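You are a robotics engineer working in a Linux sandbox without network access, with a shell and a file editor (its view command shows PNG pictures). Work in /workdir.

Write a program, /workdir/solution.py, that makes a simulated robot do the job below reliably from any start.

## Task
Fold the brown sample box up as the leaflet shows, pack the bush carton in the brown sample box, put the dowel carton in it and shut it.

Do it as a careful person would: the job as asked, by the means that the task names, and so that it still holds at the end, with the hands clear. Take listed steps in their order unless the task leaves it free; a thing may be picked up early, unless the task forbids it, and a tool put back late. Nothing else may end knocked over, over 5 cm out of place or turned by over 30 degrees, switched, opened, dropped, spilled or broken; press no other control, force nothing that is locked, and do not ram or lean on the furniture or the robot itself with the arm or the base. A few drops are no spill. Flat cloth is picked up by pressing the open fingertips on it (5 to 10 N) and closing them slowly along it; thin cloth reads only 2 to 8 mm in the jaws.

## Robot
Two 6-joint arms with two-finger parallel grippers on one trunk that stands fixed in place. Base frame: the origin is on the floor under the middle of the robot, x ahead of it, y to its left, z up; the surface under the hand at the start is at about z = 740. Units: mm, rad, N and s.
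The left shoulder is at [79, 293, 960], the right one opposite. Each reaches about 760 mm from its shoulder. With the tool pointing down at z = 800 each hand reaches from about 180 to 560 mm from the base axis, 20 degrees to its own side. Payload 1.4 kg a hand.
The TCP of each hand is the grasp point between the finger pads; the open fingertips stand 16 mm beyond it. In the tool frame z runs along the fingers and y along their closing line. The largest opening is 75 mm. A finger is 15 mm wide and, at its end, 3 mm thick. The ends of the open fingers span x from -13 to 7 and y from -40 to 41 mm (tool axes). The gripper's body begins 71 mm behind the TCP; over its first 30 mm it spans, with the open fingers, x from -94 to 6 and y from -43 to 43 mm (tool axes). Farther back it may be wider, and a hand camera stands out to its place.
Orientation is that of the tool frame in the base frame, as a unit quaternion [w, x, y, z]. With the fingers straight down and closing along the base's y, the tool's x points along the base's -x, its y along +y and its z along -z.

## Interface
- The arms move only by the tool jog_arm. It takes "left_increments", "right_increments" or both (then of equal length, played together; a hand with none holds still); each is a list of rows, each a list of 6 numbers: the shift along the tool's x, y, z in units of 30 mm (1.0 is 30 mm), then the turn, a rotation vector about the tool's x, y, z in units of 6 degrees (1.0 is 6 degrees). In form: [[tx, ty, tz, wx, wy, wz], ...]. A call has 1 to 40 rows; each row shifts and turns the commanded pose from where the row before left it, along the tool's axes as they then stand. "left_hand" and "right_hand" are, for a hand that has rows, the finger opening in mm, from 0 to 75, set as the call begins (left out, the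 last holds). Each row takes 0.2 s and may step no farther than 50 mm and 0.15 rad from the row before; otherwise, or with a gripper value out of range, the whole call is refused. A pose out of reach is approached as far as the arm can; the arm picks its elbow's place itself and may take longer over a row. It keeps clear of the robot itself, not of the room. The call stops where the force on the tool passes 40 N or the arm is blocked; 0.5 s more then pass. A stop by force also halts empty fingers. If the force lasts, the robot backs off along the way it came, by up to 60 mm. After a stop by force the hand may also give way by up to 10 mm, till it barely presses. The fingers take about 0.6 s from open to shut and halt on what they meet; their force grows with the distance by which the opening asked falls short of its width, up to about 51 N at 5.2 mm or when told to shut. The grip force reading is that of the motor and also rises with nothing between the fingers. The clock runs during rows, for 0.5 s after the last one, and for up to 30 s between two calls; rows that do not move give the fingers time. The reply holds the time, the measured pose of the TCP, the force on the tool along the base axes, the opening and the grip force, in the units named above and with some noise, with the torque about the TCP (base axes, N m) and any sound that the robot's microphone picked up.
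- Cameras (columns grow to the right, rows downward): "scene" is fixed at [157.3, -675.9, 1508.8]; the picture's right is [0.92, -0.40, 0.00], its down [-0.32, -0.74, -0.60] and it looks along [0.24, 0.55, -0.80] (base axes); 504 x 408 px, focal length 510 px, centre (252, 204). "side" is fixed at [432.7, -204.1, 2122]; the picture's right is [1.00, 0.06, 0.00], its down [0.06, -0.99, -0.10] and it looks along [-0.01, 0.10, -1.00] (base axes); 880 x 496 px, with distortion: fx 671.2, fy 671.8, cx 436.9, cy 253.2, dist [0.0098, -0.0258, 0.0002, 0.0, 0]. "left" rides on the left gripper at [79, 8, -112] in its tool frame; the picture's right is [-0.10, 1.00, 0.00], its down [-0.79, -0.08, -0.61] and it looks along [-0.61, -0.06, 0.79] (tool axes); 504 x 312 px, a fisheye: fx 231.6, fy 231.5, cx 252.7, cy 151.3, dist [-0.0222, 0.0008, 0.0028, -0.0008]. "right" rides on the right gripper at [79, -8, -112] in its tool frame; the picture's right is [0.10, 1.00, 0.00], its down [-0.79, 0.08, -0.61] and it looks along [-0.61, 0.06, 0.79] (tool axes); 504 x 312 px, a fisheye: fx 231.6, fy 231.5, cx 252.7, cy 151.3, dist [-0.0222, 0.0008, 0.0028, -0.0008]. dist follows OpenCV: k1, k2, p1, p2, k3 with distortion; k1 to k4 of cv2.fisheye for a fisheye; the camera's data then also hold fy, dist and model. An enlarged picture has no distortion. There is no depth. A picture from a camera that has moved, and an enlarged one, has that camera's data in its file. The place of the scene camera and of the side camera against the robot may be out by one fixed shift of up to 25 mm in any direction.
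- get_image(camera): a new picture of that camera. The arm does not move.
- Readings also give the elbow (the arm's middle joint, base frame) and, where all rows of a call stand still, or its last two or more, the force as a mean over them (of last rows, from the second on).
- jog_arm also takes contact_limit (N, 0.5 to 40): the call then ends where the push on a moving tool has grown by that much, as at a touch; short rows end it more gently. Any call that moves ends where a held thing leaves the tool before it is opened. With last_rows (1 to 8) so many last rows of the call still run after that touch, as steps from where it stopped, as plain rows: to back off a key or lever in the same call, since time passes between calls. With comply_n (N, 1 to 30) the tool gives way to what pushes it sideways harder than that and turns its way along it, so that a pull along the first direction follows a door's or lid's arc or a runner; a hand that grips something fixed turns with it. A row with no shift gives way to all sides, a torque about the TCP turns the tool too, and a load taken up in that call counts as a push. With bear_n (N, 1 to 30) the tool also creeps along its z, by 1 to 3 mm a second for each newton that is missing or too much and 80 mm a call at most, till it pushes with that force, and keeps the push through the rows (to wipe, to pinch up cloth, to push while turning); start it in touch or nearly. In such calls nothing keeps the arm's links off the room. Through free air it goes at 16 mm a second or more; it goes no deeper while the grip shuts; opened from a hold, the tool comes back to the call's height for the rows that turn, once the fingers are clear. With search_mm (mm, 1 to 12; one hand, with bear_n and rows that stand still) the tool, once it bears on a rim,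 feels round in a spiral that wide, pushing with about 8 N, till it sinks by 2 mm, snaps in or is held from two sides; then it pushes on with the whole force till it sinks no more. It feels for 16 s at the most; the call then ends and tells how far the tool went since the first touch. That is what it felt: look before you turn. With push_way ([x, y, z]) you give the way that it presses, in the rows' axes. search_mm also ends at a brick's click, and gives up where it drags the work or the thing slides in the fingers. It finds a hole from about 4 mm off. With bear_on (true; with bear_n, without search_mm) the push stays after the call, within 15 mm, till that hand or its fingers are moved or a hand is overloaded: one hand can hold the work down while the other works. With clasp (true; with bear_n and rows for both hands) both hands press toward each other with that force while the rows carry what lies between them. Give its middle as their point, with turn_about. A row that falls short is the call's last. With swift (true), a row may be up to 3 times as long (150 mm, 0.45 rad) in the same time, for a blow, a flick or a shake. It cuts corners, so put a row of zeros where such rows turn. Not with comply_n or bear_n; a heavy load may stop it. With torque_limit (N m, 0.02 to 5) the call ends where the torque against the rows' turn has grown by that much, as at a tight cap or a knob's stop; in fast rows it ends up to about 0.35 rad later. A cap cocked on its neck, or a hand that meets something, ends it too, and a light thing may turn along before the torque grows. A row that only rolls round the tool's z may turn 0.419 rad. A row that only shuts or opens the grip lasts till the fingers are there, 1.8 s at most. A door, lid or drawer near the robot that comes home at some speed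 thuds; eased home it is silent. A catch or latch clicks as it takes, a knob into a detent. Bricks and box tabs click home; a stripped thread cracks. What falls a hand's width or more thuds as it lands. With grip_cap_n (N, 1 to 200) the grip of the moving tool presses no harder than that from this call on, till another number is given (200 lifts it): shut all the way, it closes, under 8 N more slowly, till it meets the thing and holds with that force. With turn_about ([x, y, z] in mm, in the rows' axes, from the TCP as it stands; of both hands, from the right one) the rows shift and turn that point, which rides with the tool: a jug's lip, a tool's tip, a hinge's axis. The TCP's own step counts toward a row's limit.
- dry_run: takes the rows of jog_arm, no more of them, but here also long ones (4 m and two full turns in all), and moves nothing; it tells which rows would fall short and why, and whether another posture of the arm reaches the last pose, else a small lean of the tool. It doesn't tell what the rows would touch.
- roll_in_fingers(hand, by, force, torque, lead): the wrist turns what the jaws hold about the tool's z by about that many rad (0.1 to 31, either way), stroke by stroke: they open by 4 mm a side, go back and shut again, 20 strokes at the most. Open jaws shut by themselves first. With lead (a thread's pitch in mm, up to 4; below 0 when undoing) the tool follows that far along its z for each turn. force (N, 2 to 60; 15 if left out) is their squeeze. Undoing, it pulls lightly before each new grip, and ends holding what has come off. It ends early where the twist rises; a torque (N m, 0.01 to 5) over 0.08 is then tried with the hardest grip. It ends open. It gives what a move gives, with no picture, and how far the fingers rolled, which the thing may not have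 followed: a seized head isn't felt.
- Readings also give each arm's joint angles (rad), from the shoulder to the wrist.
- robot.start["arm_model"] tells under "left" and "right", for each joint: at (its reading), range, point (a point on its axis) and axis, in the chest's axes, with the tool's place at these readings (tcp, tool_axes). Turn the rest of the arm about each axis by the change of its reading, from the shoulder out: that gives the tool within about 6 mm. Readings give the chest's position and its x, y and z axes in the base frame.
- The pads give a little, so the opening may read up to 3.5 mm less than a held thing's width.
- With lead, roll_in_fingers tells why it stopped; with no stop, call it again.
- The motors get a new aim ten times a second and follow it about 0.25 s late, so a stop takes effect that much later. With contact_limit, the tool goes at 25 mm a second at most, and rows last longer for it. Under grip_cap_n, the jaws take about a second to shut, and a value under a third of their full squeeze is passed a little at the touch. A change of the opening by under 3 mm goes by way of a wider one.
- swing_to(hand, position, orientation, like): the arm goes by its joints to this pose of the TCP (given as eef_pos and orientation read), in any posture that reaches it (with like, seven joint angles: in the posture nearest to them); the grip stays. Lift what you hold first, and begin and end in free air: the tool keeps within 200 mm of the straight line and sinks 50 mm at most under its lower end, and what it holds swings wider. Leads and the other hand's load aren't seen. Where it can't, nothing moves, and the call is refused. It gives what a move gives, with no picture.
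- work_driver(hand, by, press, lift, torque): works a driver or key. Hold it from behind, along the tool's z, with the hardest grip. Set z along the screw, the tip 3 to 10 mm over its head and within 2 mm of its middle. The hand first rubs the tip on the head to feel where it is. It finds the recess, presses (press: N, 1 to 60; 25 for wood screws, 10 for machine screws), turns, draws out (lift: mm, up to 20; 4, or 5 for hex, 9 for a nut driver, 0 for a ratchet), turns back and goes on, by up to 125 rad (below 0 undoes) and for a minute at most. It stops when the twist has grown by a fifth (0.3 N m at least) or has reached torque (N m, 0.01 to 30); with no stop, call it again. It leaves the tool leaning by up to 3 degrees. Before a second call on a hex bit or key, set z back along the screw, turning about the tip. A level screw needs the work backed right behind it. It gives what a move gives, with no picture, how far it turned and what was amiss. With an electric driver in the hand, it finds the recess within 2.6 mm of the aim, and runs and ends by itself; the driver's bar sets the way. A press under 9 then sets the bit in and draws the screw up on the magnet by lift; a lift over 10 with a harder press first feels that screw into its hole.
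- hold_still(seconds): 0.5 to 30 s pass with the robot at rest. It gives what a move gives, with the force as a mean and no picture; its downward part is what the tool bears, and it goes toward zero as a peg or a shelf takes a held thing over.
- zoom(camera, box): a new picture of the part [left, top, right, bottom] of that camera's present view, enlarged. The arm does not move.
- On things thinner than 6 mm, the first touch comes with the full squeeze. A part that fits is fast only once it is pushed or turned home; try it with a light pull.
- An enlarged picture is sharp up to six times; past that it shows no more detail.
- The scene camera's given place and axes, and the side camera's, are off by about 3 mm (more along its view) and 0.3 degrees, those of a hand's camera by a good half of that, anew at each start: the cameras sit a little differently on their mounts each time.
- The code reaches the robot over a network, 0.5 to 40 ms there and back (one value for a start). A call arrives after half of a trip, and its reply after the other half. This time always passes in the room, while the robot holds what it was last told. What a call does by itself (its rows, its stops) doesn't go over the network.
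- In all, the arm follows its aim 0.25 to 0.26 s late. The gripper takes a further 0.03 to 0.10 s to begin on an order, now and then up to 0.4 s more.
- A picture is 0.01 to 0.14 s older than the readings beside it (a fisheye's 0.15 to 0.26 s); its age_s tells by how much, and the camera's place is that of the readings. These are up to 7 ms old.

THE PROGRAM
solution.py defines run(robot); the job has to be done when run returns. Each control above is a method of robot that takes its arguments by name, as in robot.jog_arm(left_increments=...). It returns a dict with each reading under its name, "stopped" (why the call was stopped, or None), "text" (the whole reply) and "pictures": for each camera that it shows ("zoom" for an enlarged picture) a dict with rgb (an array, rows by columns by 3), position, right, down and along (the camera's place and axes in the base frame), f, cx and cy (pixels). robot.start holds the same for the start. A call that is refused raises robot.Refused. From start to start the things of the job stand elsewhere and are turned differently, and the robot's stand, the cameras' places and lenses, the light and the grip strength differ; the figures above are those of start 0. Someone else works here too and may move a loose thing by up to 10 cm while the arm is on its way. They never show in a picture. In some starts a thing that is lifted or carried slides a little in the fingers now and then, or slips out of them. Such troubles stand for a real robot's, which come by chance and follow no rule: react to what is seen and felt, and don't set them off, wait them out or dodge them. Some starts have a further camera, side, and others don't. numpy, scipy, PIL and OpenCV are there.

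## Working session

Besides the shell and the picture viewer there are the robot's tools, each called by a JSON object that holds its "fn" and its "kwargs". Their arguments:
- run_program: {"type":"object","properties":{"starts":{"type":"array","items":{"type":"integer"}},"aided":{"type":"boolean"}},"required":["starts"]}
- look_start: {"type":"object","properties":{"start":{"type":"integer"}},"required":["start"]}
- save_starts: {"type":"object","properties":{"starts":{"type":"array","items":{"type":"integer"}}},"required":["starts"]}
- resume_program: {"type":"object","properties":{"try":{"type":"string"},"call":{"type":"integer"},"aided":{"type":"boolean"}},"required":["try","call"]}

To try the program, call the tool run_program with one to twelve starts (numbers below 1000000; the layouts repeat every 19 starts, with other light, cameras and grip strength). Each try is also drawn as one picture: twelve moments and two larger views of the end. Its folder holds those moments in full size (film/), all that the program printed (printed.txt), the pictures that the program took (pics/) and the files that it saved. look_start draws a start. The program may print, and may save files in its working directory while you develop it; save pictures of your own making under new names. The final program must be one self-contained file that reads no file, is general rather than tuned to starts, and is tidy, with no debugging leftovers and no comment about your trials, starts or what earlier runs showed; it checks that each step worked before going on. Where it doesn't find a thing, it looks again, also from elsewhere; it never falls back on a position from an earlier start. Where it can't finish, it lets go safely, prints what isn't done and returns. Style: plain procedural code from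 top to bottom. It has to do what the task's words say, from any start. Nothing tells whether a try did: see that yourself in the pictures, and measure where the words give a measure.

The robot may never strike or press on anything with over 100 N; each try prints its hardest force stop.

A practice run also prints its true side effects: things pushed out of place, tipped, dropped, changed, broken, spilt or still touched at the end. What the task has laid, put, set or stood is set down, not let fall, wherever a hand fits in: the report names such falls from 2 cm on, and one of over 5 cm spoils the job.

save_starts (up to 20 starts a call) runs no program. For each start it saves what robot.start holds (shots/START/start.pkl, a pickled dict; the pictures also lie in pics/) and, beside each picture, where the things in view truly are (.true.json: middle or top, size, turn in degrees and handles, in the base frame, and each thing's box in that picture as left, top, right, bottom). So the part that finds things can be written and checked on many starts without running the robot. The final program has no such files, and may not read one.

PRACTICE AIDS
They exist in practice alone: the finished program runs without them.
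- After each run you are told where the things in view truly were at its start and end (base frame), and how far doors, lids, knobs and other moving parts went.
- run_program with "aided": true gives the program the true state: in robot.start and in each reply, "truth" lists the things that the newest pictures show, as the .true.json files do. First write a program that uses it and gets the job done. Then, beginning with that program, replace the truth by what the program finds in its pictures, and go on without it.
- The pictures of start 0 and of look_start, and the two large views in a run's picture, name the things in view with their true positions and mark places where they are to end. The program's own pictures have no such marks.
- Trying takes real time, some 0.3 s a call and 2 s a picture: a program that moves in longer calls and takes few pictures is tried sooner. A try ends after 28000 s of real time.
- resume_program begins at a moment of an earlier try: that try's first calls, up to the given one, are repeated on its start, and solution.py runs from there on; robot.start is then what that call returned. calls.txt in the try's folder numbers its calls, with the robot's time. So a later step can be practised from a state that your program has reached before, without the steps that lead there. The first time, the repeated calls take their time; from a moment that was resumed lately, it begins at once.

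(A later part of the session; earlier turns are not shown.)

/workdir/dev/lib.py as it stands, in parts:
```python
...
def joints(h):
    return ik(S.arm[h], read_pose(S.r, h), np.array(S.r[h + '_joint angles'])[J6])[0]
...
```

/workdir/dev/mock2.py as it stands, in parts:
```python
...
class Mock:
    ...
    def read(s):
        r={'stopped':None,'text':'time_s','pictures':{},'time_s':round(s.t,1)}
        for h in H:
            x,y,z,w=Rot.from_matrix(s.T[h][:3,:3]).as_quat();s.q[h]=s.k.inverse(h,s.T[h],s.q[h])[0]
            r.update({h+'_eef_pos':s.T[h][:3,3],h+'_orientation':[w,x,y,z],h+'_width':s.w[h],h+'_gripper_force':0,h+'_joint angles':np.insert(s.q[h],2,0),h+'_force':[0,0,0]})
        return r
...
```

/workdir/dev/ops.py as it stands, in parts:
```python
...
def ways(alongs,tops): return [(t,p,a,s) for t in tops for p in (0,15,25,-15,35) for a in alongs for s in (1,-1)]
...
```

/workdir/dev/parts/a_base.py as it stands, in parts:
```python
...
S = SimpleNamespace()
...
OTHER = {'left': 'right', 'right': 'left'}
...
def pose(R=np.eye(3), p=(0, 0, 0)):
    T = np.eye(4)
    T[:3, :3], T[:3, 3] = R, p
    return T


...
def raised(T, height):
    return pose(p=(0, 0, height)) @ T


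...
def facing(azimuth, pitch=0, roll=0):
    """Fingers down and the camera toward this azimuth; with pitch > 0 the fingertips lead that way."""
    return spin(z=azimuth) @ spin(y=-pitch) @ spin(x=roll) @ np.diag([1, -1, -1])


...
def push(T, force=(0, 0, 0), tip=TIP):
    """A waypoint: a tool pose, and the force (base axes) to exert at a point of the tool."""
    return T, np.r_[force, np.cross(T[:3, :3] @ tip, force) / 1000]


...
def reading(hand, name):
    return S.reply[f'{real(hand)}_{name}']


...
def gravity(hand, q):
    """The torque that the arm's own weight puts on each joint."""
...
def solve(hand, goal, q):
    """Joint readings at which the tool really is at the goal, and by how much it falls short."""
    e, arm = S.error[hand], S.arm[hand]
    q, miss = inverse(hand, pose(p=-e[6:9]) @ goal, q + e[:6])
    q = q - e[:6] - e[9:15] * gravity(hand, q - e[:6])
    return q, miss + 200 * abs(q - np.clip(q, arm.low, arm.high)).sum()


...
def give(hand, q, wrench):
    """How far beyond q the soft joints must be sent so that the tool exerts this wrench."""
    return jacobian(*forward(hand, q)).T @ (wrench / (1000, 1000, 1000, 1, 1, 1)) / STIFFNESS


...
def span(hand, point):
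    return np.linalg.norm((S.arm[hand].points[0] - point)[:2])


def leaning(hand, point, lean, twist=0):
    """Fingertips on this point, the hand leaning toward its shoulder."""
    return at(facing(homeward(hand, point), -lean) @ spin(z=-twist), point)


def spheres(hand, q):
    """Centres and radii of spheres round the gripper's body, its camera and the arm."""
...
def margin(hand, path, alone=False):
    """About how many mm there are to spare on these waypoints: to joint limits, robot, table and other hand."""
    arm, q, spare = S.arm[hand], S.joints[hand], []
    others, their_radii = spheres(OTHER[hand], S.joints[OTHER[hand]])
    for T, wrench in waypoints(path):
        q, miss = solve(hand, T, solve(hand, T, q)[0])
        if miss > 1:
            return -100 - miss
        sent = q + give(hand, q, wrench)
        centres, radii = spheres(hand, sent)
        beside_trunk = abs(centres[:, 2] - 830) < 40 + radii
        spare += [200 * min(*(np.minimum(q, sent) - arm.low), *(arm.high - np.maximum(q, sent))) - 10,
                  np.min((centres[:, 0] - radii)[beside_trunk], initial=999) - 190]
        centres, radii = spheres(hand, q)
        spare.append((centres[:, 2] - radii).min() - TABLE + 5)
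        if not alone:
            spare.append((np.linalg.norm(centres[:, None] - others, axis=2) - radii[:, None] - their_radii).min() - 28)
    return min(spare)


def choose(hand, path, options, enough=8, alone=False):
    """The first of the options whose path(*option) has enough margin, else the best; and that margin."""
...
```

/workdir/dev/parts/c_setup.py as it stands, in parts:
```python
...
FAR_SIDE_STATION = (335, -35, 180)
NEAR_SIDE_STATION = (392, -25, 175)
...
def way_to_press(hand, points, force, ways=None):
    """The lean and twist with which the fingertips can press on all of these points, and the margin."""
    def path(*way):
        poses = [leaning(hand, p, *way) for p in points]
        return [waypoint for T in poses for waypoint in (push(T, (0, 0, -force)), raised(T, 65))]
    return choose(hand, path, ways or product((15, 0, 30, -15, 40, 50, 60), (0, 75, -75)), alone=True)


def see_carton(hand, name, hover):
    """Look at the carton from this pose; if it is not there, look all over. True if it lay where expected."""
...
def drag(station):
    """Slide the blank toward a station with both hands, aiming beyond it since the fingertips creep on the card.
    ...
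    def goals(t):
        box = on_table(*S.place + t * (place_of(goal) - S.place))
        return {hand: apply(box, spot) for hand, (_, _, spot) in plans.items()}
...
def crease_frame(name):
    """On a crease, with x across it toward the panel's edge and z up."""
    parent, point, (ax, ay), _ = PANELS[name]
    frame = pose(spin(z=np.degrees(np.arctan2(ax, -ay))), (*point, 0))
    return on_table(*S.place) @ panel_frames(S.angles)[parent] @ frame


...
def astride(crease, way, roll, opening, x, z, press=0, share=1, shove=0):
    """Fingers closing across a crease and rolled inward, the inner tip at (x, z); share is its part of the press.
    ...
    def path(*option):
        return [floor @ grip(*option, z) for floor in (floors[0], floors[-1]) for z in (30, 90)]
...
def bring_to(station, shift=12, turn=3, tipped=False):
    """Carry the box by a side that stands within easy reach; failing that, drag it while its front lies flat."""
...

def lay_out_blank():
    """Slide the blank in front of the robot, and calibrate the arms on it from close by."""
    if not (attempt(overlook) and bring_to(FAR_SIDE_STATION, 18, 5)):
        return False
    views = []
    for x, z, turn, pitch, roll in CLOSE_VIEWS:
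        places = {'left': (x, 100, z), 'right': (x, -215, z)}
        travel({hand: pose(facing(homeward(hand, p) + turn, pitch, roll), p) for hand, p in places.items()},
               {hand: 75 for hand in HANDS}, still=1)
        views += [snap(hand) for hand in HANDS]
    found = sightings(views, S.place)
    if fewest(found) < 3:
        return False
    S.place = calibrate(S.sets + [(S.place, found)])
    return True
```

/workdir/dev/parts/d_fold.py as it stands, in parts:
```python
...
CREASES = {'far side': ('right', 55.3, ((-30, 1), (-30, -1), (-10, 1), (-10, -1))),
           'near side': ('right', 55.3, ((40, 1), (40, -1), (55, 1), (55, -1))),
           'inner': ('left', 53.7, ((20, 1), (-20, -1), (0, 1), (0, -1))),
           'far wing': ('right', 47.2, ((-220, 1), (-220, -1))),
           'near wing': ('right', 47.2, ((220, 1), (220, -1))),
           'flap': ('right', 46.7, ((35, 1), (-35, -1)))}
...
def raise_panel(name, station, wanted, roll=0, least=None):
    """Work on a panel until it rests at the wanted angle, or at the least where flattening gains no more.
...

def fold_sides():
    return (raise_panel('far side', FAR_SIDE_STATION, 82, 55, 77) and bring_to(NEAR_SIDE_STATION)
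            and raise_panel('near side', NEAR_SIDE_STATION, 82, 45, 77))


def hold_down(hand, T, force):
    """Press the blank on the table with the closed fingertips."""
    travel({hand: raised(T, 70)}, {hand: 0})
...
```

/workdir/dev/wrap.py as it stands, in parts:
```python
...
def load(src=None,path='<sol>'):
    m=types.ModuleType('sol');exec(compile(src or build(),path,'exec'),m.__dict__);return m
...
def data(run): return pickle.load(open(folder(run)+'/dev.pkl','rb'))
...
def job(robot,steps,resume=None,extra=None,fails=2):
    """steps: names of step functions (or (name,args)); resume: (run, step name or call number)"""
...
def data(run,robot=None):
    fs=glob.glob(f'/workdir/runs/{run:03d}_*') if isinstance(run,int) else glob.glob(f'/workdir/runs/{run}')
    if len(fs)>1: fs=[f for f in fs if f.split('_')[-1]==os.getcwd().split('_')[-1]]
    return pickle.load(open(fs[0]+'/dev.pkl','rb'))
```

```bash
cd /workdir; cat > /tmp/lim.py <<'E'
import sys;sys.path.insert(0,'/workdir/dev');import wrap,numpy as np,glob,pickle
np.set_printoptions(suppress=True,linewidth=200,precision=2)
m=wrap.load();S=m.S
for f in sorted(glob.glob('/workdir/runs/*/dev.pkl')):
    if int(f.split('/')[-2][:3])<80: continue
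    try: d=pickle.load(open(f,'rb'))
    except Exception: continue
    out=[]
    for h in ('left','right'):
        best=[]
        for e in d['log']:
            if e['name']!='jog_arm' or e['n'] not in d['hist'] or e['n']<75: continue
            vars(S).update(d['hist'][e['n']]);S.reply=e['r']
            q=np.array(m.reading(h,'joint angles'))[m.JOINTS];er=S.error[h]
            true=q+er[:6]+er[9:15]*m.gravity(h,q);plan=S.joints[h]
            for j in (3,):
                sg=np.sign(q[j])
                best.append((abs(true[j]),q[j],plan[j],er[j],e['n'],[s for s in e['stack'] if s not in('attempt','play','move','call')][-1],bool(e['r']['stopped'])))
        if best:
            b=max(best);out.append(f'{h[0]} true {b[0]:.2f} q {b[1]:.2f} plan {b[2]:.2f} e {b[3]:.2f} n{b[4]} {b[5]:8.8s}{"!" if b[6] else " "}')
    print(f.split('/')[-2],' | '.join(out))
E
time python3 /tmp/lim.py; grep -h "lift" runs/094_*/printed.txt runs/096_*/printed.txt | cut -c1-140 | sort | uniq -c
```

```text
080_start28 l true 1.43 q 1.47 plan 1.47 e -0.04 n84 travel    | r true 1.50 q 1.49 plan 1.44 e 0.01 n202 flatten  
080_start29 l true 1.38 q 1.32 plan 1.31 e 0.06 n274 lift      | r true 1.45 q 1.36 plan 1.36 e 0.08 n106 travel   
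080_start30 l true 1.38 q 1.35 plan 1.34 e 0.04 n282 lift      | r true 1.49 q 1.55 plan 1.49 e -0.05 n219 flatten  
080_start31 l true 1.39 q 1.37 plan 1.36 e 0.02 n297 lift      | r true 1.49 q 1.43 plan 1.36 e 0.06 n234 flatten  
080_start32 l true 1.41 q 1.43 plan 1.42 e -0.01 n265 lift      | r true 1.41 q 1.50 plan 1.52 e -0.08 n531 bend     
080_start33 l true 1.45 q 1.50 plan 1.50 e -0.05 n682 set_down  | r true 1.49 q 1.45 plan 1.41 e 0.04 n208 flatten  
080_start34 l true 1.39 q 1.40 plan 1.40 e -0.00 n86 travel    | r true 1.51 q 1.56 plan 1.51 e -0.04 n220 flatten  
080_start42 l true 1.41 q 1.43 plan 1.35 e -0.01 n381 cage_fro  | r true 1.57 q 1.60 plan 1.52 e -0.02 n221 flatten  
081_start18 l true 0.67 q 0.69 plan 0.70 e -0.02 n76 pick      | r true 1.37 q 1.35 plan 1.35 e 0.02 n76 pick     
083_start40 l true 1.38 q 1.37 plan 1.36 e 0.02 n239 lift      | r true 1.38 q 1.45 plan 1.48 e -0.07 n440 bend     
083_start46 l true 1.39 q 1.37 plan 1.36 e 0.03 n249 lift      | r true 1.54 q 1.57 plan 1.52 e -0.03 n188 flatten  
083_start54 l true 1.37 q 1.32 plan 1.30 e 0.05 n328 lift      | r true 1.44 q 1.48 plan 1.43 e -0.03 n222 bend     
083_start55 l true 1.43 q 1.45 plan 1.44 e -0.01 n334 lift      | r true 1.50 q 1.38 plan 1.43 e 0.12 n214 lift     
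086_start55 l true 1.43 q 1.45 plan 1.43 e -0.01 n377 lift      | r true 1.46 q 1.35 plan 1.41 e 0.12 n298 bend     
087_start46 l true 1.42 q 1.39 plan 1.38 e 0.03 n645 travel    | r true 1.50 q 1.53 plan 1.48 e -0.03 n215 flatten  
087_start55 l true 1.45 q 1.47 plan 1.45 e -0.01 n301 lift      | r true 1.49 q 1.38 plan 1.47 e 0.12 n156 lift     
087_start58 l true 1.41 q 1.41 plan 1.41 e 0.00 n76 travel    | r true 1.56 q 1.57 plan 1.51 e -0.00 n210 flatten  
087_start62 l true 1.42 q 1.45 plan 1.46 e -0.02 n75 travel    | r true 1.44 q 1.38 plan 1.39 e 0.05 n631 lift_lid 
087_start63 l true 1.45 q 1.49 plan 1.48 e -0.03 n99 travel    | r true 1.51 q 1.48 plan 1.42 e 0.03 n267 flatten  
087_start66 l true 1.43 q 1.47 plan 1.47 e -0.03 n279 lift      | r true 1.49 q 1.48 plan 1.43 e 0.01 n217 flatten  
087_start67 l true 1.38 q 1.32 plan 1.31 e 0.07 n277 lift      | r true 1.51 q 1.43 plan 1.50 e 0.08 n122 lift     
087_start68 l true 1.37 q 1.33 plan 1.31 e 0.04 n277 lift      | r true 1.48 q 1.53 plan 1.49 e -0.05 n214 flatten  
087_start69 l true 1.40 q 1.37 plan 1.35 e 0.03 n275 lift      | r true 1.43 q 1.38 plan 1.36 e 0.06 n502 bend     
087_start70 l true 1.38 q 1.41 plan 1.38 e -0.02 n322 lift      | r true 1.44 q 1.52 plan 1.53 e -0.07 n647 lift_lid 
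087_start71 l true 1.44 q 1.49 plan 1.48 e -0.04 n334 roll_fro  | r true 1.47 q 1.44 plan 1.38 e 0.04 n176 flatten  
087_start72 l true 1.41 q 1.41 plan 1.41 e 0.00 n734 travel    | r true 1.50 q 1.54 plan 1.50 e -0.04 n250 flatten  
088_start68 l true 1.37 q 1.33 plan 1.34 e 0.04 n412 travel    | r true 1.44 q 1.49 plan 1.44 e -0.04 n211 bend     
088_start72 l true 1.40 q 1.41 plan 1.41 e -0.00 n114 travel    | r true 1.53 q 1.57 plan 1.52 e -0.04 n237 flatten  
088_start73 l true 1.35 q 1.30 plan 1.28 e 0.05 n295 lift      | r true 1.54 q 1.58 plan 1.52 e -0.04 n198 flatten  
088_start74 l true 1.43 q 1.44 plan 1.43 e -0.01 n375 lift      | r true 1.50 q 1.39 plan 1.39 e 0.12 n204 lift    !
088_start75 l true 1.43 q 1.46 plan 1.44 e -0.02 n271 lift      | r true 1.48 q 1.47 plan 1.43 e 0.02 n468 bend     
088_start76 l true 1.41 q 1.41 plan 1.39 e 0.01 n253 lift      | r true 1.44 q 1.37 plan 1.34 e 0.08 n455 bend     
088_start77 l true 1.43 q 1.42 plan 1.40 e 0.02 n288 lift      | r true 1.59 q 1.59 plan 1.54 e -0.00 n224 flatten  
088_start78 l true 1.38 q 1.37 plan 1.36 e 0.01 n313 lift      | r true 1.40 q 1.48 plan 1.51 e -0.07 n539 bend     
088_start79 l true 1.40 q 1.36 plan 1.35 e 0.04 n315 lift      | r true 1.56 q 1.55 plan 1.49 e 0.01 n237 flatten  
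088_start80 l true 1.39 q 1.42 plan 1.41 e -0.03 n248 lift      | r true 1.53 q 1.55 plan 1.48 e -0.02 n184 flatten  
088_start81 l true 1.42 q 1.44 plan 1.43 e -0.01 n249 lift      | r true 1.43 q 1.39 plan 1.36 e 0.05 n451 bend     
088_start82 l true 1.45 q 1.49 plan 1.49 e -0.04 n85 travel    | r true 1.49 q 1.47 plan 1.40 e 0.02 n204 flatten  
090_start80 l true 1.13 q 1.15 plan 1.15 e -0.03 n413 travel    | r true 1.40 q 1.42 plan 1.42 e -0.02 n382 travel   
091_start80 l true 1.13 q 1.15 plan 1.15 e -0.03 n528 travel    | r true 1.44 q 1.46 plan 1.47 e -0.02 n451 travel   
092_start80 l true 1.12 q 1.15 plan 1.15 e -0.03 n385 travel    | r true 1.43 q 1.44 plan 1.43 e -0.02 n404 travel   
093_start100 l true 1.44 q 1.46 plan 1.46 e -0.01 n316 lift      | r true 1.46 q 1.41 plan 1.35 e 0.05 n224 flatten  
093_start101 l true 1.46 q 1.49 plan 1.48 e -0.03 n79 travel    | r true 1.52 q 1.50 plan 1.44 e 0.02 n195 flatten  
093_start102 l true 1.38 q 1.35 plan 1.35 e 0.03 n273 lift      | r true 1.58 q 1.59 plan 1.53 e -0.01 n211 flatten  
093_start103 l true 1.38 q 1.36 plan 1.34 e 0.03 n298 lift      | r true 1.48 q 1.50 plan 1.50 e -0.03 n505 travel   
093_start104 l true 1.43 q 1.47 plan 1.46 e -0.04 n314 lift      | r true 1.49 q 1.47 plan 1.42 e 0.02 n203 flatten  
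093_start105 l true 1.37 q 1.31 plan 1.30 e 0.06 n251 lift      | r true 1.51 q 1.43 plan 1.48 e 0.08 n125 lift     
093_start106 l true 1.38 q 1.34 plan 1.32 e 0.04 n265 lift      | r true 1.48 q 1.52 plan 1.52 e -0.04 n482 travel   
093_start95 l true 1.44 q 1.43 plan 1.41 e 0.01 n244 lift      | r true 1.46 q 1.39 plan 1.34 e 0.07 n181 flatten  
093_start96 l true 1.40 q 1.40 plan 1.41 e 0.00 n76 travel    | r true 1.49 q 1.50 plan 1.46 e -0.00 n214 flatten  
093_start97 l true 1.37 q 1.36 plan 1.36 e 0.02 n75 travel    | r true 1.46 q 1.53 plan 1.57 e -0.07 n482 travel   
093_start98 l true 1.39 q 1.35 plan 1.34 e 0.04 n257 lift      | r true 1.56 q 1.55 plan 1.50 e 0.01 n196 flatten  
093_start99 l true 1.45 q 1.46 plan 1.45 e -0.02 n371 travel    | r true 1.54 q 1.56 plan 1.48 e -0.02 n223 flatten  
095_start112 l true 1.10 q 1.13 plan 1.13 e -0.03 n87 travel    | r true 1.42 q 1.22 plan 1.22 e 0.19 n79 travel   
095_start115 l true 1.40 q 1.40 plan 1.40 e 0.00 n85 travel    | r true 1.54 q 1.55 plan 1.48 e -0.00 n225 flatten  
095_start116 l true 1.37 q 1.35 plan 1.37 e 0.02 n86 travel    | r true 1.45 q 1.52 plan 1.56 e -0.07 n459 travel   
097_start123 l true 1.10 q 1.14 plan 1.15 e -0.04 n78 travel    | r true 1.16 q 1.14 plan 1.15 e 0.02 n78 travel   
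097_start131 l true 1.45 q 1.46 plan 1.46 e -0.01 n605 travel    | r true 1.55 q 1.43 plan 1.11 e 0.11 n400 travel   
      4 lift: stopped in row 1 (right hand): the force on the tool passed its limit at 40 N (the readings are from after the stop); the commanded po
      4 lift: stopped in row 2 (right hand): the force on the tool passed its limit at 40 N (the readings are from after the stop); the commanded po
      1 lift: stopped in row 2 (right hand): the force on the tool passed its limit at 48 N (the readings are from after the stop); the commanded po
      2 lift: stopped in row 3 (right hand): the arm was blocked (hand on something outside); the commanded pose is now the measured one
      4 lift: stopped in row 4 (right hand): the arm was blocked (hand on something outside); the commanded pose is now the measured one
real	0m10.518s
user	0m8.510s
sys	0m1.695s
```

```bash
cd /workdir; cat > /tmp/mg.py <<'E'
import sys;sys.path.insert(0,'/workdir/dev');import wrap,numpy as np
np.set_printoptions(suppress=True,linewidth=200,precision=2)
m=wrap.load();S=m.S
d=wrap.data(sys.argv[1]);n=int(sys.argv[2]);name=sys.argv[3]
vars(S).update(d['hist'][n]);S.reply=[e for e in d['log'] if e['n']==n][0]['r']
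if len(sys.argv)>4: S.place=np.array(eval(sys.argv[4]),float)
h,_,places=m.CREASES[name];crease=m.crease_frame(name);print(S.place,S.error[h][:6])
arm=S.arm[h]
for lean in (0,15,-15,25,-8,8):
  for pl in places:
    way=(lean,*pl);o=[]
    for st in [(42,50,0,0,7),(33,50,0,0,11),(0,63,0,75),(0,60,0,0,18),(25,50,0,0,11)]:
        T,w=m.astride(crease,way,*st);q,miss=m.solve(h,T,m.solve(h,T,S.joints[h])[0]);sent=q+m.give(h,q,w)
        lo=np.minimum(q,sent)-arm.low;hi=arm.high-np.maximum(q,sent)
        c,r=m.spheres(h,sent);bt=abs(c[:,2]-830)<40+r;tr=np.min((c[:,0]-r)[bt],initial=999)-190
        j=np.minimum(lo,hi).argmin()
        o.append(f'{m.margin(h,[(T,w)]):4.0f}(j{j} {200*min(lo[j],hi[j])-10:3.0f} tr{min(tr,99):3.0f} q3 {q[3]:.2f})')
    print(way,*o)
E
python3 /tmp/mg.py 097_start131 206 'near side' | cut -c1-190
```

```text
[383.18 -26.33 176.33] [-0.   -0.    0.    0.11 -0.03  0.02]
(0, 40, 1)   55(j3  55 tr 99 q3 1.21)   68(j3  95 tr 85 q3 1.01)  160(j3 160 tr 99 q3 0.69)   -7(j2 185 tr -7 q3 0.42)   66(j3 128 tr 66 q3 0.85)
(0, 40, -1)  -10(j5 -10 tr 95 q3 1.09) -115(j5 -29 tr 76 q3 0.90) -184(j5 -94 tr 99 q3 0.60) -183(j5 -93 tr-23 q3 0.27) -131(j5 -44 tr 57 q3 0.74)
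(0, 55, 1)   55(j3  60 tr 99 q3 1.18)   68(j3 100 tr 85 q3 0.99)  164(j3 164 tr 99 q3 0.67)   -8(j2 172 tr -8 q3 0.39)   65(j3 132 tr 65 q3 0.82)
(0, 55, -1)   -4(j5  -4 tr 95 q3 1.08) -108(j5 -23 tr 76 q3 0.89) -176(j5 -86 tr 99 q3 0.60) -175(j5 -85 tr-24 q3 0.25) -124(j5 -37 tr 56 q3 0.73)
(15, 40, 1)   58(j3 103 tr 99 q3 0.97)   71(j3 146 tr 82 q3 0.76)  162(j2 162 tr 99 q3 0.41)  -18(j2 133 tr-18 q3 0.10)   61(j3 181 tr 61 q3 0.58)
(15, 40, -1) -102(j5 -15 tr 99 q3 1.33) -123(j5 -37 tr 83 q3 1.15) -204(j5 -114 tr 99 q3 0.90) -204(j5 -113 tr-12 q3 0.61) -141(j5 -54 tr 64 q3 1.01)
(15, 55, 1)   58(j3 104 tr 99 q3 0.96)   71(j3 147 tr 81 q3 0.75)  152(j2 152 tr 99 q3 0.41)  -19(j2 122 tr-19 q3 0.08)   61(j3 182 tr 61 q3 0.58)
(15, 55, -1)  -11(j5 -11 tr 99 q3 1.30) -117(j5 -31 tr 83 q3 1.13) -199(j5 -109 tr 99 q3 0.88) -198(j5 -108 tr-12 q3 0.58) -136(j5 -48 tr 64 q3 0.98)
(-15, 40, 1)    9(j3   9 tr 89 q3 1.44)   46(j3  46 tr 76 q3 1.25)  105(j3 105 tr 99 q3 0.96)    1(j3 152 tr  1 q3 0.73)   59(j3  76 tr 61 q3 1.10)
(-15, 40, -1)   -9(j5  -9 tr 78 q3 0.86) -112(j5 -27 tr 60 q3 0.66) -167(j5 -77 tr 99 q3 0.31) -167(j5 -79 tr-34 q3 -0.08) -126(j5 -40 tr 43 q3 0.48)
(-15, 55, 1)   17(j3  17 tr 89 q3 1.40)   51(j3  54 tr 76 q3 1.21)  111(j3 111 tr 99 q3 0.93)    0(j3 159 tr  0 q3 0.69)   59(j3  84 tr 61 q3 1.07)
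(-15, 55, -1)   -1(j5  -1 tr 78 q3 0.87) -103(j5 -18 tr 60 q3 0.66) -158(j5 -68 tr 99 q3 0.32) -157(j5 -69 tr-35 q3 -0.09) -117(j5 -30 tr 43 q3 0.48)
(25, 40, 1)   54(j3 139 tr 96 q3 0.79)   62(j4 164 tr 76 q3 0.57)  130(j2 130 tr 99 q3 0.22)  -26(j2  99 tr-26 q3 -0.13)   56(j2 180 tr 56 q3 0.39)
(25, 40, -1) -108(j5 -21 tr 99 q3 1.49) -130(j5 -44 tr 83 q3 1.32) -220(j5 -130 tr 99 q3 1.10) -219(j5 -129 tr -5 q3 0.84) -150(j5 -62 tr 66 q3 1.19)
(25, 55, 1)   54(j3 137 tr 95 q3 0.80)   62(j4 165 tr 76 q3 0.58)  121(j2 121 tr 99 q3 0.23)  -27(j2  89 tr-27 q3 -0.14)   55(j2 172 tr 55 q3 0.40)
(25, 55, -1) -104(j5 -18 tr 98 q3 1.45) -126(j5 -39 tr 83 q3 1.29) -216(j5 -126 tr 99 q3 1.07) -215(j5 -125 tr -6 q3 0.81) -146(j5 -58 tr 65 q3 1.16)
(-8, 40, 1)   32(j3  32 tr 96 q3 1.33)   62(j3  71 tr 81 q3 1.13)  132(j3 132 tr 99 q3 0.83)   -3(j3 182 tr -3 q3 0.57)   64(j3 102 tr 64 q3 0.98)
(-8, 40, -1)  -10(j5 -10 tr 87 q3 0.98) -114(j5 -29 tr 69 q3 0.78) -176(j5 -86 tr 99 q3 0.45) -175(j5 -86 tr-28 q3 0.09) -130(j5 -43 tr 50 q3 0.61)
(-8, 55, 1)   39(j3  39 tr 95 q3 1.29)   62(j3  77 tr 80 q3 1.10)  137(j3 137 tr 99 q3 0.80)   -4(j3 189 tr -4 q3 0.54)   64(j3 107 tr 64 q3 0.95)
(-8, 55, -1)   -3(j5  -3 tr 87 q3 0.97) -107(j5 -21 tr 69 q3 0.77) -168(j5 -78 tr 99 q3 0.45) -167(j5 -78 tr-30 q3 0.08) -121(j5 -35 tr 50 q3 0.60)
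(8, 40, 1)   57(j3  80 tr 99 q3 1.09)   70(j3 121 tr 84 q3 0.88)  168(j2 186 tr 99 q3 0.54)  -12(j2 158 tr-12 q3 0.25)   64(j3 155 tr 64 q3 0.71)
(8, 40, -1)  -12(j5 -12 tr 99 q3 1.22) -118(j5 -32 tr 81 q3 1.03) -193(j5 -103 tr 99 q3 0.76) -193(j5 -103 tr-17 q3 0.45) -135(j5 -48 tr 62 q3 0.88)
(8, 55, 1)   57(j3  83 tr 99 q3 1.07)   70(j3 124 tr 84 q3 0.87)  168(j2 175 tr 99 q3 0.53)  -13(j2 147 tr-13 q3 0.23)   64(j3 158 tr 64 q3 0.70)
(8, 55, -1)   -7(j5  -7 tr 98 q3 1.19) -112(j5 -26 tr 81 q3 1.02) -187(j5 -97 tr 99 q3 0.75) -186(j5 -96 tr-18 q3 0.43) -129(j5 -42 tr 62 q3 0.86)
```

```bash
cd /workdir/dev; python3 - <<'E'
import re
p='parts/a_base.py';s=open(p).read()
old='''    arm, q, spare = S.arm[hand], S.joints[hand], []
    others, their_radii = spheres(OTHER[hand], S.joints[OTHER[hand]])
'''
new='''    arm, q, zeros, spare = S.arm[hand], S.joints[hand], S.error[hand][:6], []
    low, high = arm.low - np.minimum(zeros, 0), arm.high - np.maximum(zeros, 0)
    others, their_radii = spheres(OTHER[hand], S.joints[OTHER[hand]])
'''
assert old in s;s=s.replace(old,new)
old="200 * min(*(np.minimum(q, sent) - arm.low), *(arm.high - np.maximum(q, sent))) - 10,"
new="200 * min(*(np.minimum(q, sent) - low), *(high - np.maximum(q, sent))) - 10,"
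assert old in s;s=s.replace(old,new)
old='''    """About how many mm there are to spare on these waypoints: to joint limits, robot, table and other hand."""'''
new='''    """About how many mm there are to spare on these waypoints: to joint limits, robot, table and other hand.
    A joint whose zero is off meets its stop before its reading gets to the limit."""'''
assert old in s;s=s.replace(old,new)
open(p,'w').write(s)
p='parts/c_setup.py';s=open(p).read()
old='''    """The lean and twist with which the fingertips can press on all of these points, and the margin."""
    def path(*way):
        poses = [leaning(hand, p, *way) for p in points]
        return [waypoint for T in poses for waypoint in (push(T, (0, 0, -force)), raised(T, 65))]
    return choose(hand, path, ways or product((15, 0, 30, -15, 40, 50, 60), (0, 75, -75)), alone=True)
'''
new='''    """The lean and twist with which the fingertips can press on all of these points, and the margin.
    Fingers that lean toward the shoulder dig in when they are pushed away from it."""
    def path(*way):
        poses = [leaning(hand, p, *way) for p in points]
        return [waypoint for T in poses for waypoint in (push(T, (0, 0, -force)), raised(T, 65))]
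    leans = (0, -15, 15, 30) if span(hand, points[-1]) > span(hand, points[0]) + 10 else (15, 0, 30, -15)
    return choose(hand, path, ways or product((*leans, 40, 50, 60), (0, 75, -75)), alone=True)
'''
assert old in s;s=s.replace(old,new)
open(p,'w').write(s)
E
cat /workdir/runs/097_start123/notes.txt
cat > /tmp/cmp.py <<'E'
import sys;sys.path.insert(0,'/workdir/dev');import wrap,numpy as np,glob,pickle,copy
np.set_printoptions(suppress=True,linewidth=200,precision=2)
old=wrap.load(open('/workdir/dev/keep/solution_096.py').read());new=wrap.load()
class Stop(Exception): pass
def probe(m,state,reply,fn,*a):
    vars(m.S).update(copy.deepcopy(state));m.S.reply=reply;got=[]
    ch=m.choose
    def c(*aa,**k):
        r=ch(*aa,**k);got.append(r);return r
    def stop(*aa,**k): raise Stop
    sv=m.travel,m.move,m.find_box;m.choose=c;m.travel=m.move=m.find_box=stop
    try: getattr(m,fn)(*a)
    except Stop: pass
    finally: m.choose=ch;m.travel,m.move,m.find_box=sv
    return got
if __name__=='__main__':
  seen=set()
  for f in sorted(glob.glob('/workdir/runs/*/dev.pkl'))[::-1]:
    run=f.split('/')[-2];lay=int(run.split('start')[1])%19
    if int(run[:3])<87 or lay in seen or run in('095_start112','097_start123'): continue
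    d=pickle.load(open(f,'rb'))
    if 'fold_sides' not in d['marks']: continue
    seen.add(lay);n=d['marks']['fold_sides'];st=dict(d['hist'][n]);r=[e for e in d['log'] if e['n']==n][0]['r']
    out=[]
    for name,station,roll,tip in (('far side',new.FAR_SIDE_STATION,55,0),('near side',new.NEAR_SIDE_STATION,45,0),('inner',new.FRONT_STATION,0,0),('far wing',new.FRONT_STATION,60,1),('near wing',new.NEAR_WING_STATION,46,1),('flap',new.LID_STATION,0,1)):
        for fn,ang,args in (('lift',0,((0,15,-15,25),)),('bend',40,(roll,)),('flatten',75,(150,))):
            if fn!='lift' and not roll: continue
            s=copy.deepcopy(st);s['place']=np.array(station,float);s['angles'].update({name:ang,'back':45*tip,'tipped':bool(tip)})
            h=new.CREASES[name][0]
            for hh in ('left','right'):
                vars(new.S).update(s);s['joints'][hh]=new.solve(hh,new.pose(new.facing(180),(330,-100 if hh=='right' else 100,900) if hh==h else (280,330,930) if hh=='left' else (280,-380,990)),s['joints'][hh])[0]
            a=probe(old,s,r,fn,name,*args);b=probe(new,s,r,fn,name,*args)
            if a[-1][0]!=b[-1][0] or len(a)!=len(b) or b[-1][1]<0: out.append(f'\n    {name} {fn}: {a[-1][0]} {a[-1][1]:.0f} x{len(a)} -> {b[-1][0]} {b[-1][1]:.0f} x{len(b)}')
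    print(lay,run,st['error']['right'][3:6],st['error']['left'][3:6],*out)
E
time python3 /tmp/cmp.py
```

```text
15 t14 carton bush l True [437 229 151] [1.9 4.1 0.3]
25 t29 carton dowel l True [584 312  81] [-3.3  6.  -0.2]
34 t42 look r  [317 -72 157]  d[-2.5  2.4 -0.5]   
43 t60 look r  [335 -44 172]  d[-3.   1.3 -0.4]   
52 t76 look r  [336 -41 173]  d[-3.5  3.  -0.4]   
61 t91 look r  [337 -41 173]  d[-2.9  2.3 -0.8]   
70 t107 look r  [337 -41 174]  d[-3.1  2.  -0.5]   
79 t122 look r  [338 -40 175]  d[-2.7  2.1 -0.6]   
17 097_start131 [ 0.11 -0.03  0.02] [-0.01 -0.   -0.03] 
    far side bend: (-15, -10, -1) 6 x1 -> (-15, -30, -1) 4 x1 
    near side lift: (-15, 55, 1) 9 x1 -> (0, 40, 1) 1 x1 
    near side bend: (0, 40, 1) 13 x1 -> (15, 40, 1) 41 x1 
    far wing bend: (25, -220, 1) -7 x2 -> (25, -220, 1) -7 x2
2 095_start116 [-0.07 -0.03  0.07] [ 0.02 -0.02 -0.04] 
    near wing bend: (-15, 220, -1) -2 x1 -> (-15, 220, -1) -2 x1
1 095_start115 [-0.    0.03  0.04] [0.01 0.03 0.01]
4 093_start99 [-0.02  0.    0.04] [-0.02 -0.02 -0.03]
3 093_start98 [0.01 0.03 0.06] [ 0.04 -0.   -0.09] 
    near side lift: (0, 40, 1) 8 x1 -> (0, 55, 1) 13 x1
0 093_start95 [ 0.07  0.03 -0.01] [0.01 0.01 0.09]
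11 093_start106 [-0.04 -0.02  0.03] [0.04 0.04 0.02]
10 093_start105 [ 0.08 -0.01 -0.03] [ 0.06  0.01 -0.04] 
    far wing bend: (25, -220, 1) -0 x2 -> (25, -220, 1) -0 x2
9 093_start104 [ 0.02  0.01 -0.06] [-0.04 -0.   -0.02] 
    far wing bend: (-15, -220, -1) -1 x1 -> (-15, -220, -1) -1 x1 
    near wing bend: (0, 220, 1) 11 x1 -> (0, 220, -1) 14 x1
8 093_start103 [-0.03  0.06 -0.02] [ 0.03  0.02 -0.01]
7 093_start102 [-0.01 -0.01  0.04] [ 0.03  0.02 -0.03]
6 093_start101 [ 0.02  0.   -0.01] [-0.03  0.   -0.01] 
    far wing bend: (-15, -220, -1) -4 x1 -> (-15, -220, -1) -4 x1
5 093_start100 [ 0.05  0.02 -0.01] [-0.01  0.03  0.03]
18 088_start75 [ 0.02  0.03 -0.06] [-0.02 -0.01 -0.02] 
    far wing bend: (-15, -220, -1) -2 x1 -> (-15, -220, -1) -2 x1
16 088_start73 [-0.04  0.01  0.02] [ 0.05  0.   -0.07]
15 088_start72 [-0.04  0.04  0.01] [0.   0.03 0.  ]
14 087_start71 [ 0.04  0.02 -0.  ] [-0.04 -0.01  0.06] 
    far wing bend: (-15, -220, -1) -6 x1 -> (-15, -220, -1) -6 x1
13 087_start70 [-0.07 -0.01 -0.05] [-0.02  0.02 -0.01] 
    near wing bend: (-15, 220, -1) -2 x1 -> (-15, 220, -1) -2 x1
12 087_start69 [ 0.06 -0.02  0.01] [ 0.03  0.01 -0.05]
real	0m10.386s
user	0m10.022s
sys	0m0.476s
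```

```bash
cd /workdir/dev; cat > /tmp/cmp2.py <<'E'
import sys;sys.path.insert(0,'/tmp')
from cmp import *
def plan(m,st,r):
    vars(m.S).update(copy.deepcopy(st));m.S.reply=r;got=[]
    sv=m.slide,m.rest
    def sl(goals,ways,f,n):
        got.append({h:(ways[h],goals(0)[h][:2].round(),round(m.span(h,goals(1)[h])-m.span(h,goals(0)[h]))) for h in ways});raise Stop
    m.slide=sl;m.rest=lambda *a:None
    try: m.drag(m.FAR_SIDE_STATION)
    except Stop: pass
    m.slide,m.rest=sv
    return got[0]
seen=set()
for f in sorted(glob.glob('/workdir/runs/*/dev.pkl'))[::-1]:
    run=f.split('/')[-2];lay=int(run.split('start')[1])%19
    if int(run[:3])<87 or lay in seen or run in('095_start112',): continue
    d=pickle.load(open(f,'rb'));seen.add(lay);last=-9
    for e in d['log']:
        if 'lay_out_blank' in e['stack'] and 'drag' in e['stack']:
            if e['n']>last+1:
                n=e['n']-1;r=[x for x in d['log'] if x['n']==n][0]['r']
                a,b=plan(old,d['hist'][n],r),plan(new,d['hist'][n],r)
                print(lay,n,d['hist'][n]['place'].round(),*[f'{h[0]} {a[h][0]}{"" if h in b and a[h][0]==b[h][0] else "->"+str(b.get(h,[0])[0])} out{a[h][2]}' for h in a])
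            last=e['n']
E
python3 /tmp/cmp2.py
```

```text
17 44 [ 345. -147.  203.] l (15, 0) out-76 r (15, 75) out-118
9 34 [317. -72. 157.] l (15, 0) out-58 r (-15, 75) out132
9 43 [335. -44. 172.] l (15, 0) out-24 r (15, 75)->(0, 75) out42
9 52 [336. -41. 173.] l (15, 0) out-21 r (15, 75)->(0, 75) out38
9 61 [337. -41. 173.] l (15, 0) out-21 r (15, 75)->(0, 0) out33
9 70 [337. -41. 174.] l (15, 0) out-19 r (15, 75)->(0, 0) out28
2 55 [ 293. -170.  202.] l (0, 0) out-15 r (15, 75) out-53
2 64 [329. -44. 186.] l (15, -75) out9 r (15, 75) out-20
1 53 [ 445. -341.  164.] r (15, 0) out-69
1 63 [ 368. -145.  169.] l (15, -75) out-143 r (15, 75) out9
4 59 [ 425. -220.  182.] l (15, 75) out-216 r (15, 75) out-139
3 42 [ 350. -135.  167.] l (15, 75) out-125 r (15, 75)->(0, 75) out46
0 25 [ 387. -146.  184.] l (15, 0) out-133 r (15, 75) out-88
11 35 [ 406. -288.  192.] l (15, -75) out-243 r (15, 75) out-194
11 44 [333. -60. 179.] l (15, 0) out-20 r (15, 75) out9
10 22 [467. -39. 182.] l (15, -75) out-119 r (15, 75) out-159
8 25 [354. -68. 196.] l (15, 0) out-19 r (15, 75) out-101
8 34 [339. -41. 186.] l (15, 0) out2 r (15, 75) out-35
7 44 [ 378. -315.  193.] l (15, 75) out-249 r (15, 75) out-186
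7 53 [321. -71. 181.] l (15, 0) out-15 r (15, 75)->(0, 0) out16
6 35 [452. -57. 153.] l (15, -75) out-182 r (15, 75) out-9
6 46 [398. -37. 164.] l (15, 0) out-98 r (15, 75) out0
6 57 [362. -35. 173.] l (15, 0) out-44 r (15, 75) out3
5 44 [ 363. -187.  159.] l (15, 0) out-188 r (0, -75) out46
5 52 [ 361. -182.  160.] l (15, 0) out-182 r (0, -75) out48
5 61 [345. -53. 175.] l (15, 0) out-35 r (15, 75)->(0, 0) out14
18 44 [ 309. -219.  174.] l (15, 0) out-141 r (0, -75) out26
18 53 [339. -59. 180.] l (15, 0) out-23 r (15, 75) out-4
16 44 [ 337. -213.  157.] l (15, 75) out-189 r (-15, 0) out71
15 83 [424. 180. 192.] l (15, 0)->(0, 0) out22 r (15, 75) out-238
15 92 [353. -18. 179.] l (15, 0) out-6 r (15, 75) out-23
14 34 [411. -89. 198.] l (15, 0) out-85 r (15, 75) out-173
13 44 [ 363. -176.  163.] l (15, -75) out-173 r (15, -75)->(0, 0) out36
12 35 [ 441. -142.  197.] l (15, 75) out-149 r (15, 75) out-202
```

```bash
cd /workdir; for r in runs/094_* runs/096_*; do n=$(grep -c "stopped\|blocked" $r/printed.txt); [ $n -gt 0 ] && { echo "== $r ($((${r##*start} % 19))) total calls $(wc -l < $r/calls.txt)"; grep -i "stopped\|blocked" $r/calls.txt | grep -v "left the tool" | cut -c1-110 | head -4; cut -c1-60 $r/printed.txt | head -5; }; done 2>&1 | head -90; head -3 runs/096_start119/calls.txt | cut -c1-300
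```

```text
== runs/094_start112 (17) total calls 879
bend: stopped in row 11 (right hand): the force on the tool 
glance: the right hand cannot reach its goal
could not draw back: a row fell short
could not draw back: a row fell short
lift: stopped in row 4 (right hand): the arm was blocked (ha
== runs/094_start113 (18) total calls 795
lift: stopped in row 4 (right hand): the arm was blocked (ha
lift: stopped in row 2 (right hand): the force on the tool p
The box is folded, packed and shut.
== runs/094_start115 (1) total calls 738
lift: stopped in row 1 (right hand): the force on the tool p
lift: stopped in row 1 (right hand): the force on the tool p
The box is folded, packed and shut.
== runs/094_start116 (2) total calls 738
lift: stopped in row 1 (right hand): the force on the tool p
lift: stopped in row 1 (right hand): the force on the tool p
The box is folded, packed and shut.
== runs/094_start118 (4) total calls 759
lift: stopped in row 2 (right hand): the force on the tool p
The box is folded, packed and shut.
== runs/096_start119 (5) total calls 735
lift: stopped in row 3 (right hand): the arm was blocked (ha
The box is folded, packed and shut.
== runs/096_start121 (7) total calls 786
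lift: stopped in row 2 (right hand): the force on the tool p
The box is folded, packed and shut.
== runs/096_start122 (8) total calls 753
lift: stopped in row 2 (right hand): the force on the tool p
The box is folded, packed and shut.
== runs/096_start124 (10) total calls 737
lift: stopped in row 4 (right hand): the arm was blocked (ha
The box is folded, packed and shut.
== runs/096_start125 (11) total calls 720
lift: stopped in row 3 (right hand): the arm was blocked (ha
The box is folded, packed and shut.
== runs/096_start131 (17) total calls 584
move_carton: stopped in row 5 (left hand): the force on the 
lift: stopped in row 2 (right hand): the force on the tool p
overlook: stopped in row 1 (right hand): the force on the to
could not draw back: stopped in row 2 (right hand): the forc
could not draw back: stopped in row 6 (right hand): the forc
1 2.4 s jog_arm
2 2.4 s get_image
3 2.5 s get_image
```

```bash
cd /workdir; python3 - <<'E'
import sys,pickle,glob;sys.path.insert(0,'dev')
for f in sorted(glob.glob('/workdir/runs/09[35]*/dev.pkl'))+sorted(glob.glob('/workdir/runs/088*/dev.pkl')):
    if '095_start112' in f: continue
    d=pickle.load(open(f,'rb'));mk=sorted(d['marks'].items(),key=lambda t:t[1])
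    for e in d['log']:
        s=e['r'].get('stopped')
        if s and 'left the tool' not in s:
            print(f.split('/')[-2],e['n'],[k for k,v in mk if v<e['n']][-1],[x for x in e['stack'] if x not in('attempt','play','move','call')][-1],s[:85])
E
```

```text
093_start100 47 lay_out_blank slide stopped in row 4 (right hand): the force on the tool passed its limit at 40 N (the re
093_start100 480 crease_lid lift stopped in row 2 (right hand): the force on the tool passed its limit at 40 N (the re
093_start99 618 crease_lid fingers stopped in row 1 (right hand): the force on the tool passed its limit at 40 N (the re
095_start116 466 crease_lid fingers stopped in row 1 (right hand): the force on the tool passed its limit at 40 N (the re
088_start72 473 crease_lid lift stopped in row 2 (left hand): the force on the tool passed its limit at 40 N (the rea
088_start73 437 crease_lid lift stopped in row 2 (right hand): the force on the tool passed its limit at 40 N (the re
088_start74 16 park_cartons pick stopped in row 5 (left hand): the force on the tool passed its limit at 40 N (the rea
088_start74 204 fold_sides lift stopped in row 2 (right hand): the force on the tool passed its limit at 42 N (the re
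088_start74 233 fold_sides lift stopped in row 3 (right hand): the force on the tool passed its limit at 40 N (the re
088_start74 524 crease_lid lift stopped in row 2 (right hand): the force on the tool passed its limit at 40 N (the re
088_start80 502 crease_lid lift stopped in row 4 (right hand): the force on the tool passed its limit at 40 N (the re
```

```bash
cd /workdir; for a in "093_start100 476 481" "095_start116 462 467" "088_start73 433 438" "088_start80 498 503" "093_start99 614 619"; do set -- $a; echo "== $a"; python3 /tmp/lf.py $1 $2 $3 'far wing' | cut -c1-120; python3 /tmp/jj.py $1 $(($3-2)) $(($3-1)) right | cut -c1-130 | tail -2; done
```

```text
== 093_start100 476 481
476 lift [354. -26. 174.] 32 in [ -18. -223.   -5.] out [18.  8.] w 39 g 14 F [ 3. -1. 27.] 
477 lift [354. -26. 174.] 40 in [ -19. -223.   -5.] out [16. 13.] w 39 g 15 F [-2. -1. 28.] 
478 lift [354. -26. 174.] 50 in [ -16. -223.   -3.] out [15. 21.] w 39 g 15 F [-13.  -5.  32.] 
480 lift [353. -27. 175.] 24 in [  -8. -221.    6.] out [29. 39.] w 50 g 0 F [-0. -1.  2.] ): the force on the tool pass
481 retre [353. -27. 175.] 24 in [ -11. -222.    3.] out [26. 34.] w 49 g 0 F [-0. -1.  3.] 
side 1 low [-2.58 -1.54  0.03 -1.54  0.03 -2.06] high [3.02 2.06 3.05 1.54 3.11 2.06] err [ 0.01 -0.   -0.01  0.05  0.02 -0.01  8.
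480 q [ 0.01  0.43  2.67 -0.73  1.59  1.63] cmd-q [0. 0. 0. 0. 0. 0.] dpos [0. 0. 0.] trunk 294 | ['stopped in row 2 (right hand):
== 095_start116 462 467
462 trave [391. -22. 177.] 89 in [-228. -220.   76.] out [-172.   76.] w 56 g 0 F [-3. -1.  0.] 
463 lift [391. -23. 177.] 89 in [-224. -219.    8.] out [-168.   11.] w 56 g 0 F [-1.  0.  3.] 
464 lift [391. -22. 177.] 89 in [-227. -219.    0.] out [-171.    3.] w 56 g 0 F [-3. -1. 10.] 
465 lift [391. -22. 177.] 89 in [-228. -220.    0.] out [-172.    3.] w 56 g 0 F [-3. -1. 22.] 
466 finge [390. -23. 177.] 89 in [-225. -222.    2.] out [-173.    5.] w 52 g 0 F [-2. -1.  0.] ): the force on the tool
467 retre [390. -23. 177.] 89 in [-225. -222.    2.] out [-173.    5.] w 52 g 0 F [ 0. -0.  0.] 
465 q [ 0.47  0.34  2.48  0.37  1.62 -1.13] cmd-q [ 0.01  0.05  0.04 -0.04 -0.09  0.  ] dpos [-23.   6. -17.] trunk 211 | []
466 q [ 0.48  0.34  2.48  0.37  1.64 -1.13] cmd-q [0. 0. 0. 0. 0. 0.] dpos [0. 0. 0.] trunk 226 | ['stopped in row 1 (right hand):
== 088_start73 433 438
433 lift [366. -15. 176.] 0 in [  -3. -222.   -0.] out [54. -2.] w 56 g 0 F [-2.  1. 18.] 
434 finge [367. -15. 176.] 0 in [   0. -222.   -0.] out [51. -2.] w 51 g 12 F [ 1.  0. 17.] 
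435 lift [367. -15. 176.] 3 in [  -0. -222.   -0.] out [50. -0.] w 50 g 12 F [ 4.  0. 21.] 
436 lift [367. -15. 176.] 10 in [  -3. -221.   -1.] out [43.  3.] w 47 g 7 F [ 6.  1. 18.] 
437 lift [366. -14. 176.] 0 in [   5. -218.    1.] out [48.  6.] w 42 g 0 F [3. 0. 1.] ): the force on the tool passed 
438 retre [366. -14. 176.] 0 in [   5. -218.    1.] out [48.  6.] w 42 g 0 F [-0. -1.  0.] 
436 q [0.04 0.71 1.81 0.58 1.57 1.65] cmd-q [ 0.01  0.1   0.07  0.07  0.08 -0.01] dpos [-71. -14. -46.] trunk 355 | []
437 q [0.04 0.7  1.83 0.55 1.56 1.65] cmd-q [0. 0. 0. 0. 0. 0.] dpos [0. 0. 0.] trunk 405 | ['stopped in row 2 (right hand): the f
== 088_start80 498 503
498 trave [378.  -9. 177.] 88 in [-124. -359.   87.] out [-124.   87.] w 75 g 0 F [-0.  0. -1.] 
500 trave [378.  -9. 177.] 88 in [-122. -272.   78.] out [-121.   78.] w 53 g 0 F [-3. -0.  0.] 
501 lift [378.  -9. 177.] 88 in [-121. -324.   10.] out [-121.   13.] w 53 g 0 F [-0. -0.  2.] 
502 lift [378.  -8. 177.] 88 in [-121. -326.    0.] out [-121.    3.] w 53 g 0 F [-0.  1. -0.] ): the force on the tool 
503 retre [378.  -8. 177.] 88 in [-121. -326.    0.] out [-121.    3.] w 53 g 0 F [-1.  1.  1.] 
501 q [-0.03  0.5   2.14  0.53  1.52 -0.02] cmd-q [-0.01  0.01  0.01 -0.02 -0.01 -0.01] dpos [-1.  0. -4.] trunk 222 | []
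502 q [-0.04  0.53  2.15  0.49  1.52 -0.02] cmd-q [0. 0. 0. 0. 0. 0.] dpos [0. 0. 0.] trunk 222 | ['stopped in row 4 (right hand):
== 093_start99 614 619
614 trave [377. -10. 177.] 87 in [-120. -270.   78.] out [-120.   78.] w 56 g 0 F [-2. -1.  2.] 
615 lift [377. -10. 177.] 87 in [-122. -272.   11.] out [-122.    8.] w 56 g 0 F [-2.  1.  1.] 
616 lift [377. -10. 177.] 87 in [-121. -272.    2.] out [-121.   -1.] w 56 g 0 F [-1.  1.  5.] 
617 lift [377. -10. 177.] 87 in [-121. -274.    1.] out [-120.   -1.] w 55 g 0 F [-0.  3. 18.] 
618 finge [377. -10. 177.] 87 in [-124. -276.    3.] out [-123.    1.] w 47 g 0 F [-0. -0.  0.] ): the force on the tool
619 retre [377. -10. 177.] 87 in [-121. -275.    2.] out [-121.   -0.] w 49 g 0 F [0. 1. 0.] 
617 q [-0.05  0.53  2.14  0.49  1.53 -0.04] cmd-q [-0.01  0.06  0.03 -0.09  0.02 -0.01] dpos [ -3.  -5. -21.] trunk 221 | []
618 q [-0.05  0.53  2.14  0.5   1.52 -0.04] cmd-q [0. 0. 0. 0. 0. 0.] dpos [0. 0. 0.] trunk 223 | ['stopped in row 1 (right hand):
```

```bash
cd /workdir/dev; python3 - <<'E'
p='parts/d_fold.py';s=open(p).read()
old='''def fold_sides():
    return (raise_panel('far side', FAR_SIDE_STATION, 82, 55, 77) and bring_to(NEAR_SIDE_STATION)
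            and raise_panel('near side', NEAR_SIDE_STATION, 82, 45, 77))
'''
new='''def fold_sides():
    """The far side is raised anew if it has given way while the box was carried by it."""
    def far_side():
        return raise_panel('far side', FAR_SIDE_STATION, 82, 55, 77)
    return (far_side() and bring_to(NEAR_SIDE_STATION) and raise_panel('near side', NEAR_SIDE_STATION, 82, 45, 77)
            and (S.angles['far side'] > 72 or (bring_to(FAR_SIDE_STATION) and far_side())))
'''
assert old in s;s=s.replace(old,new);open(p,'w').write(s)
E
cat > /workdir/solution.py <<'E'
import sys; sys.path.insert(0,'/workdir/dev')
import wrap
def run(robot):
    wrap.job(robot,['find_blank','park_cartons','lay_out_blank','fold_sides'],fails=12)
E
```

```text
(no output)
```

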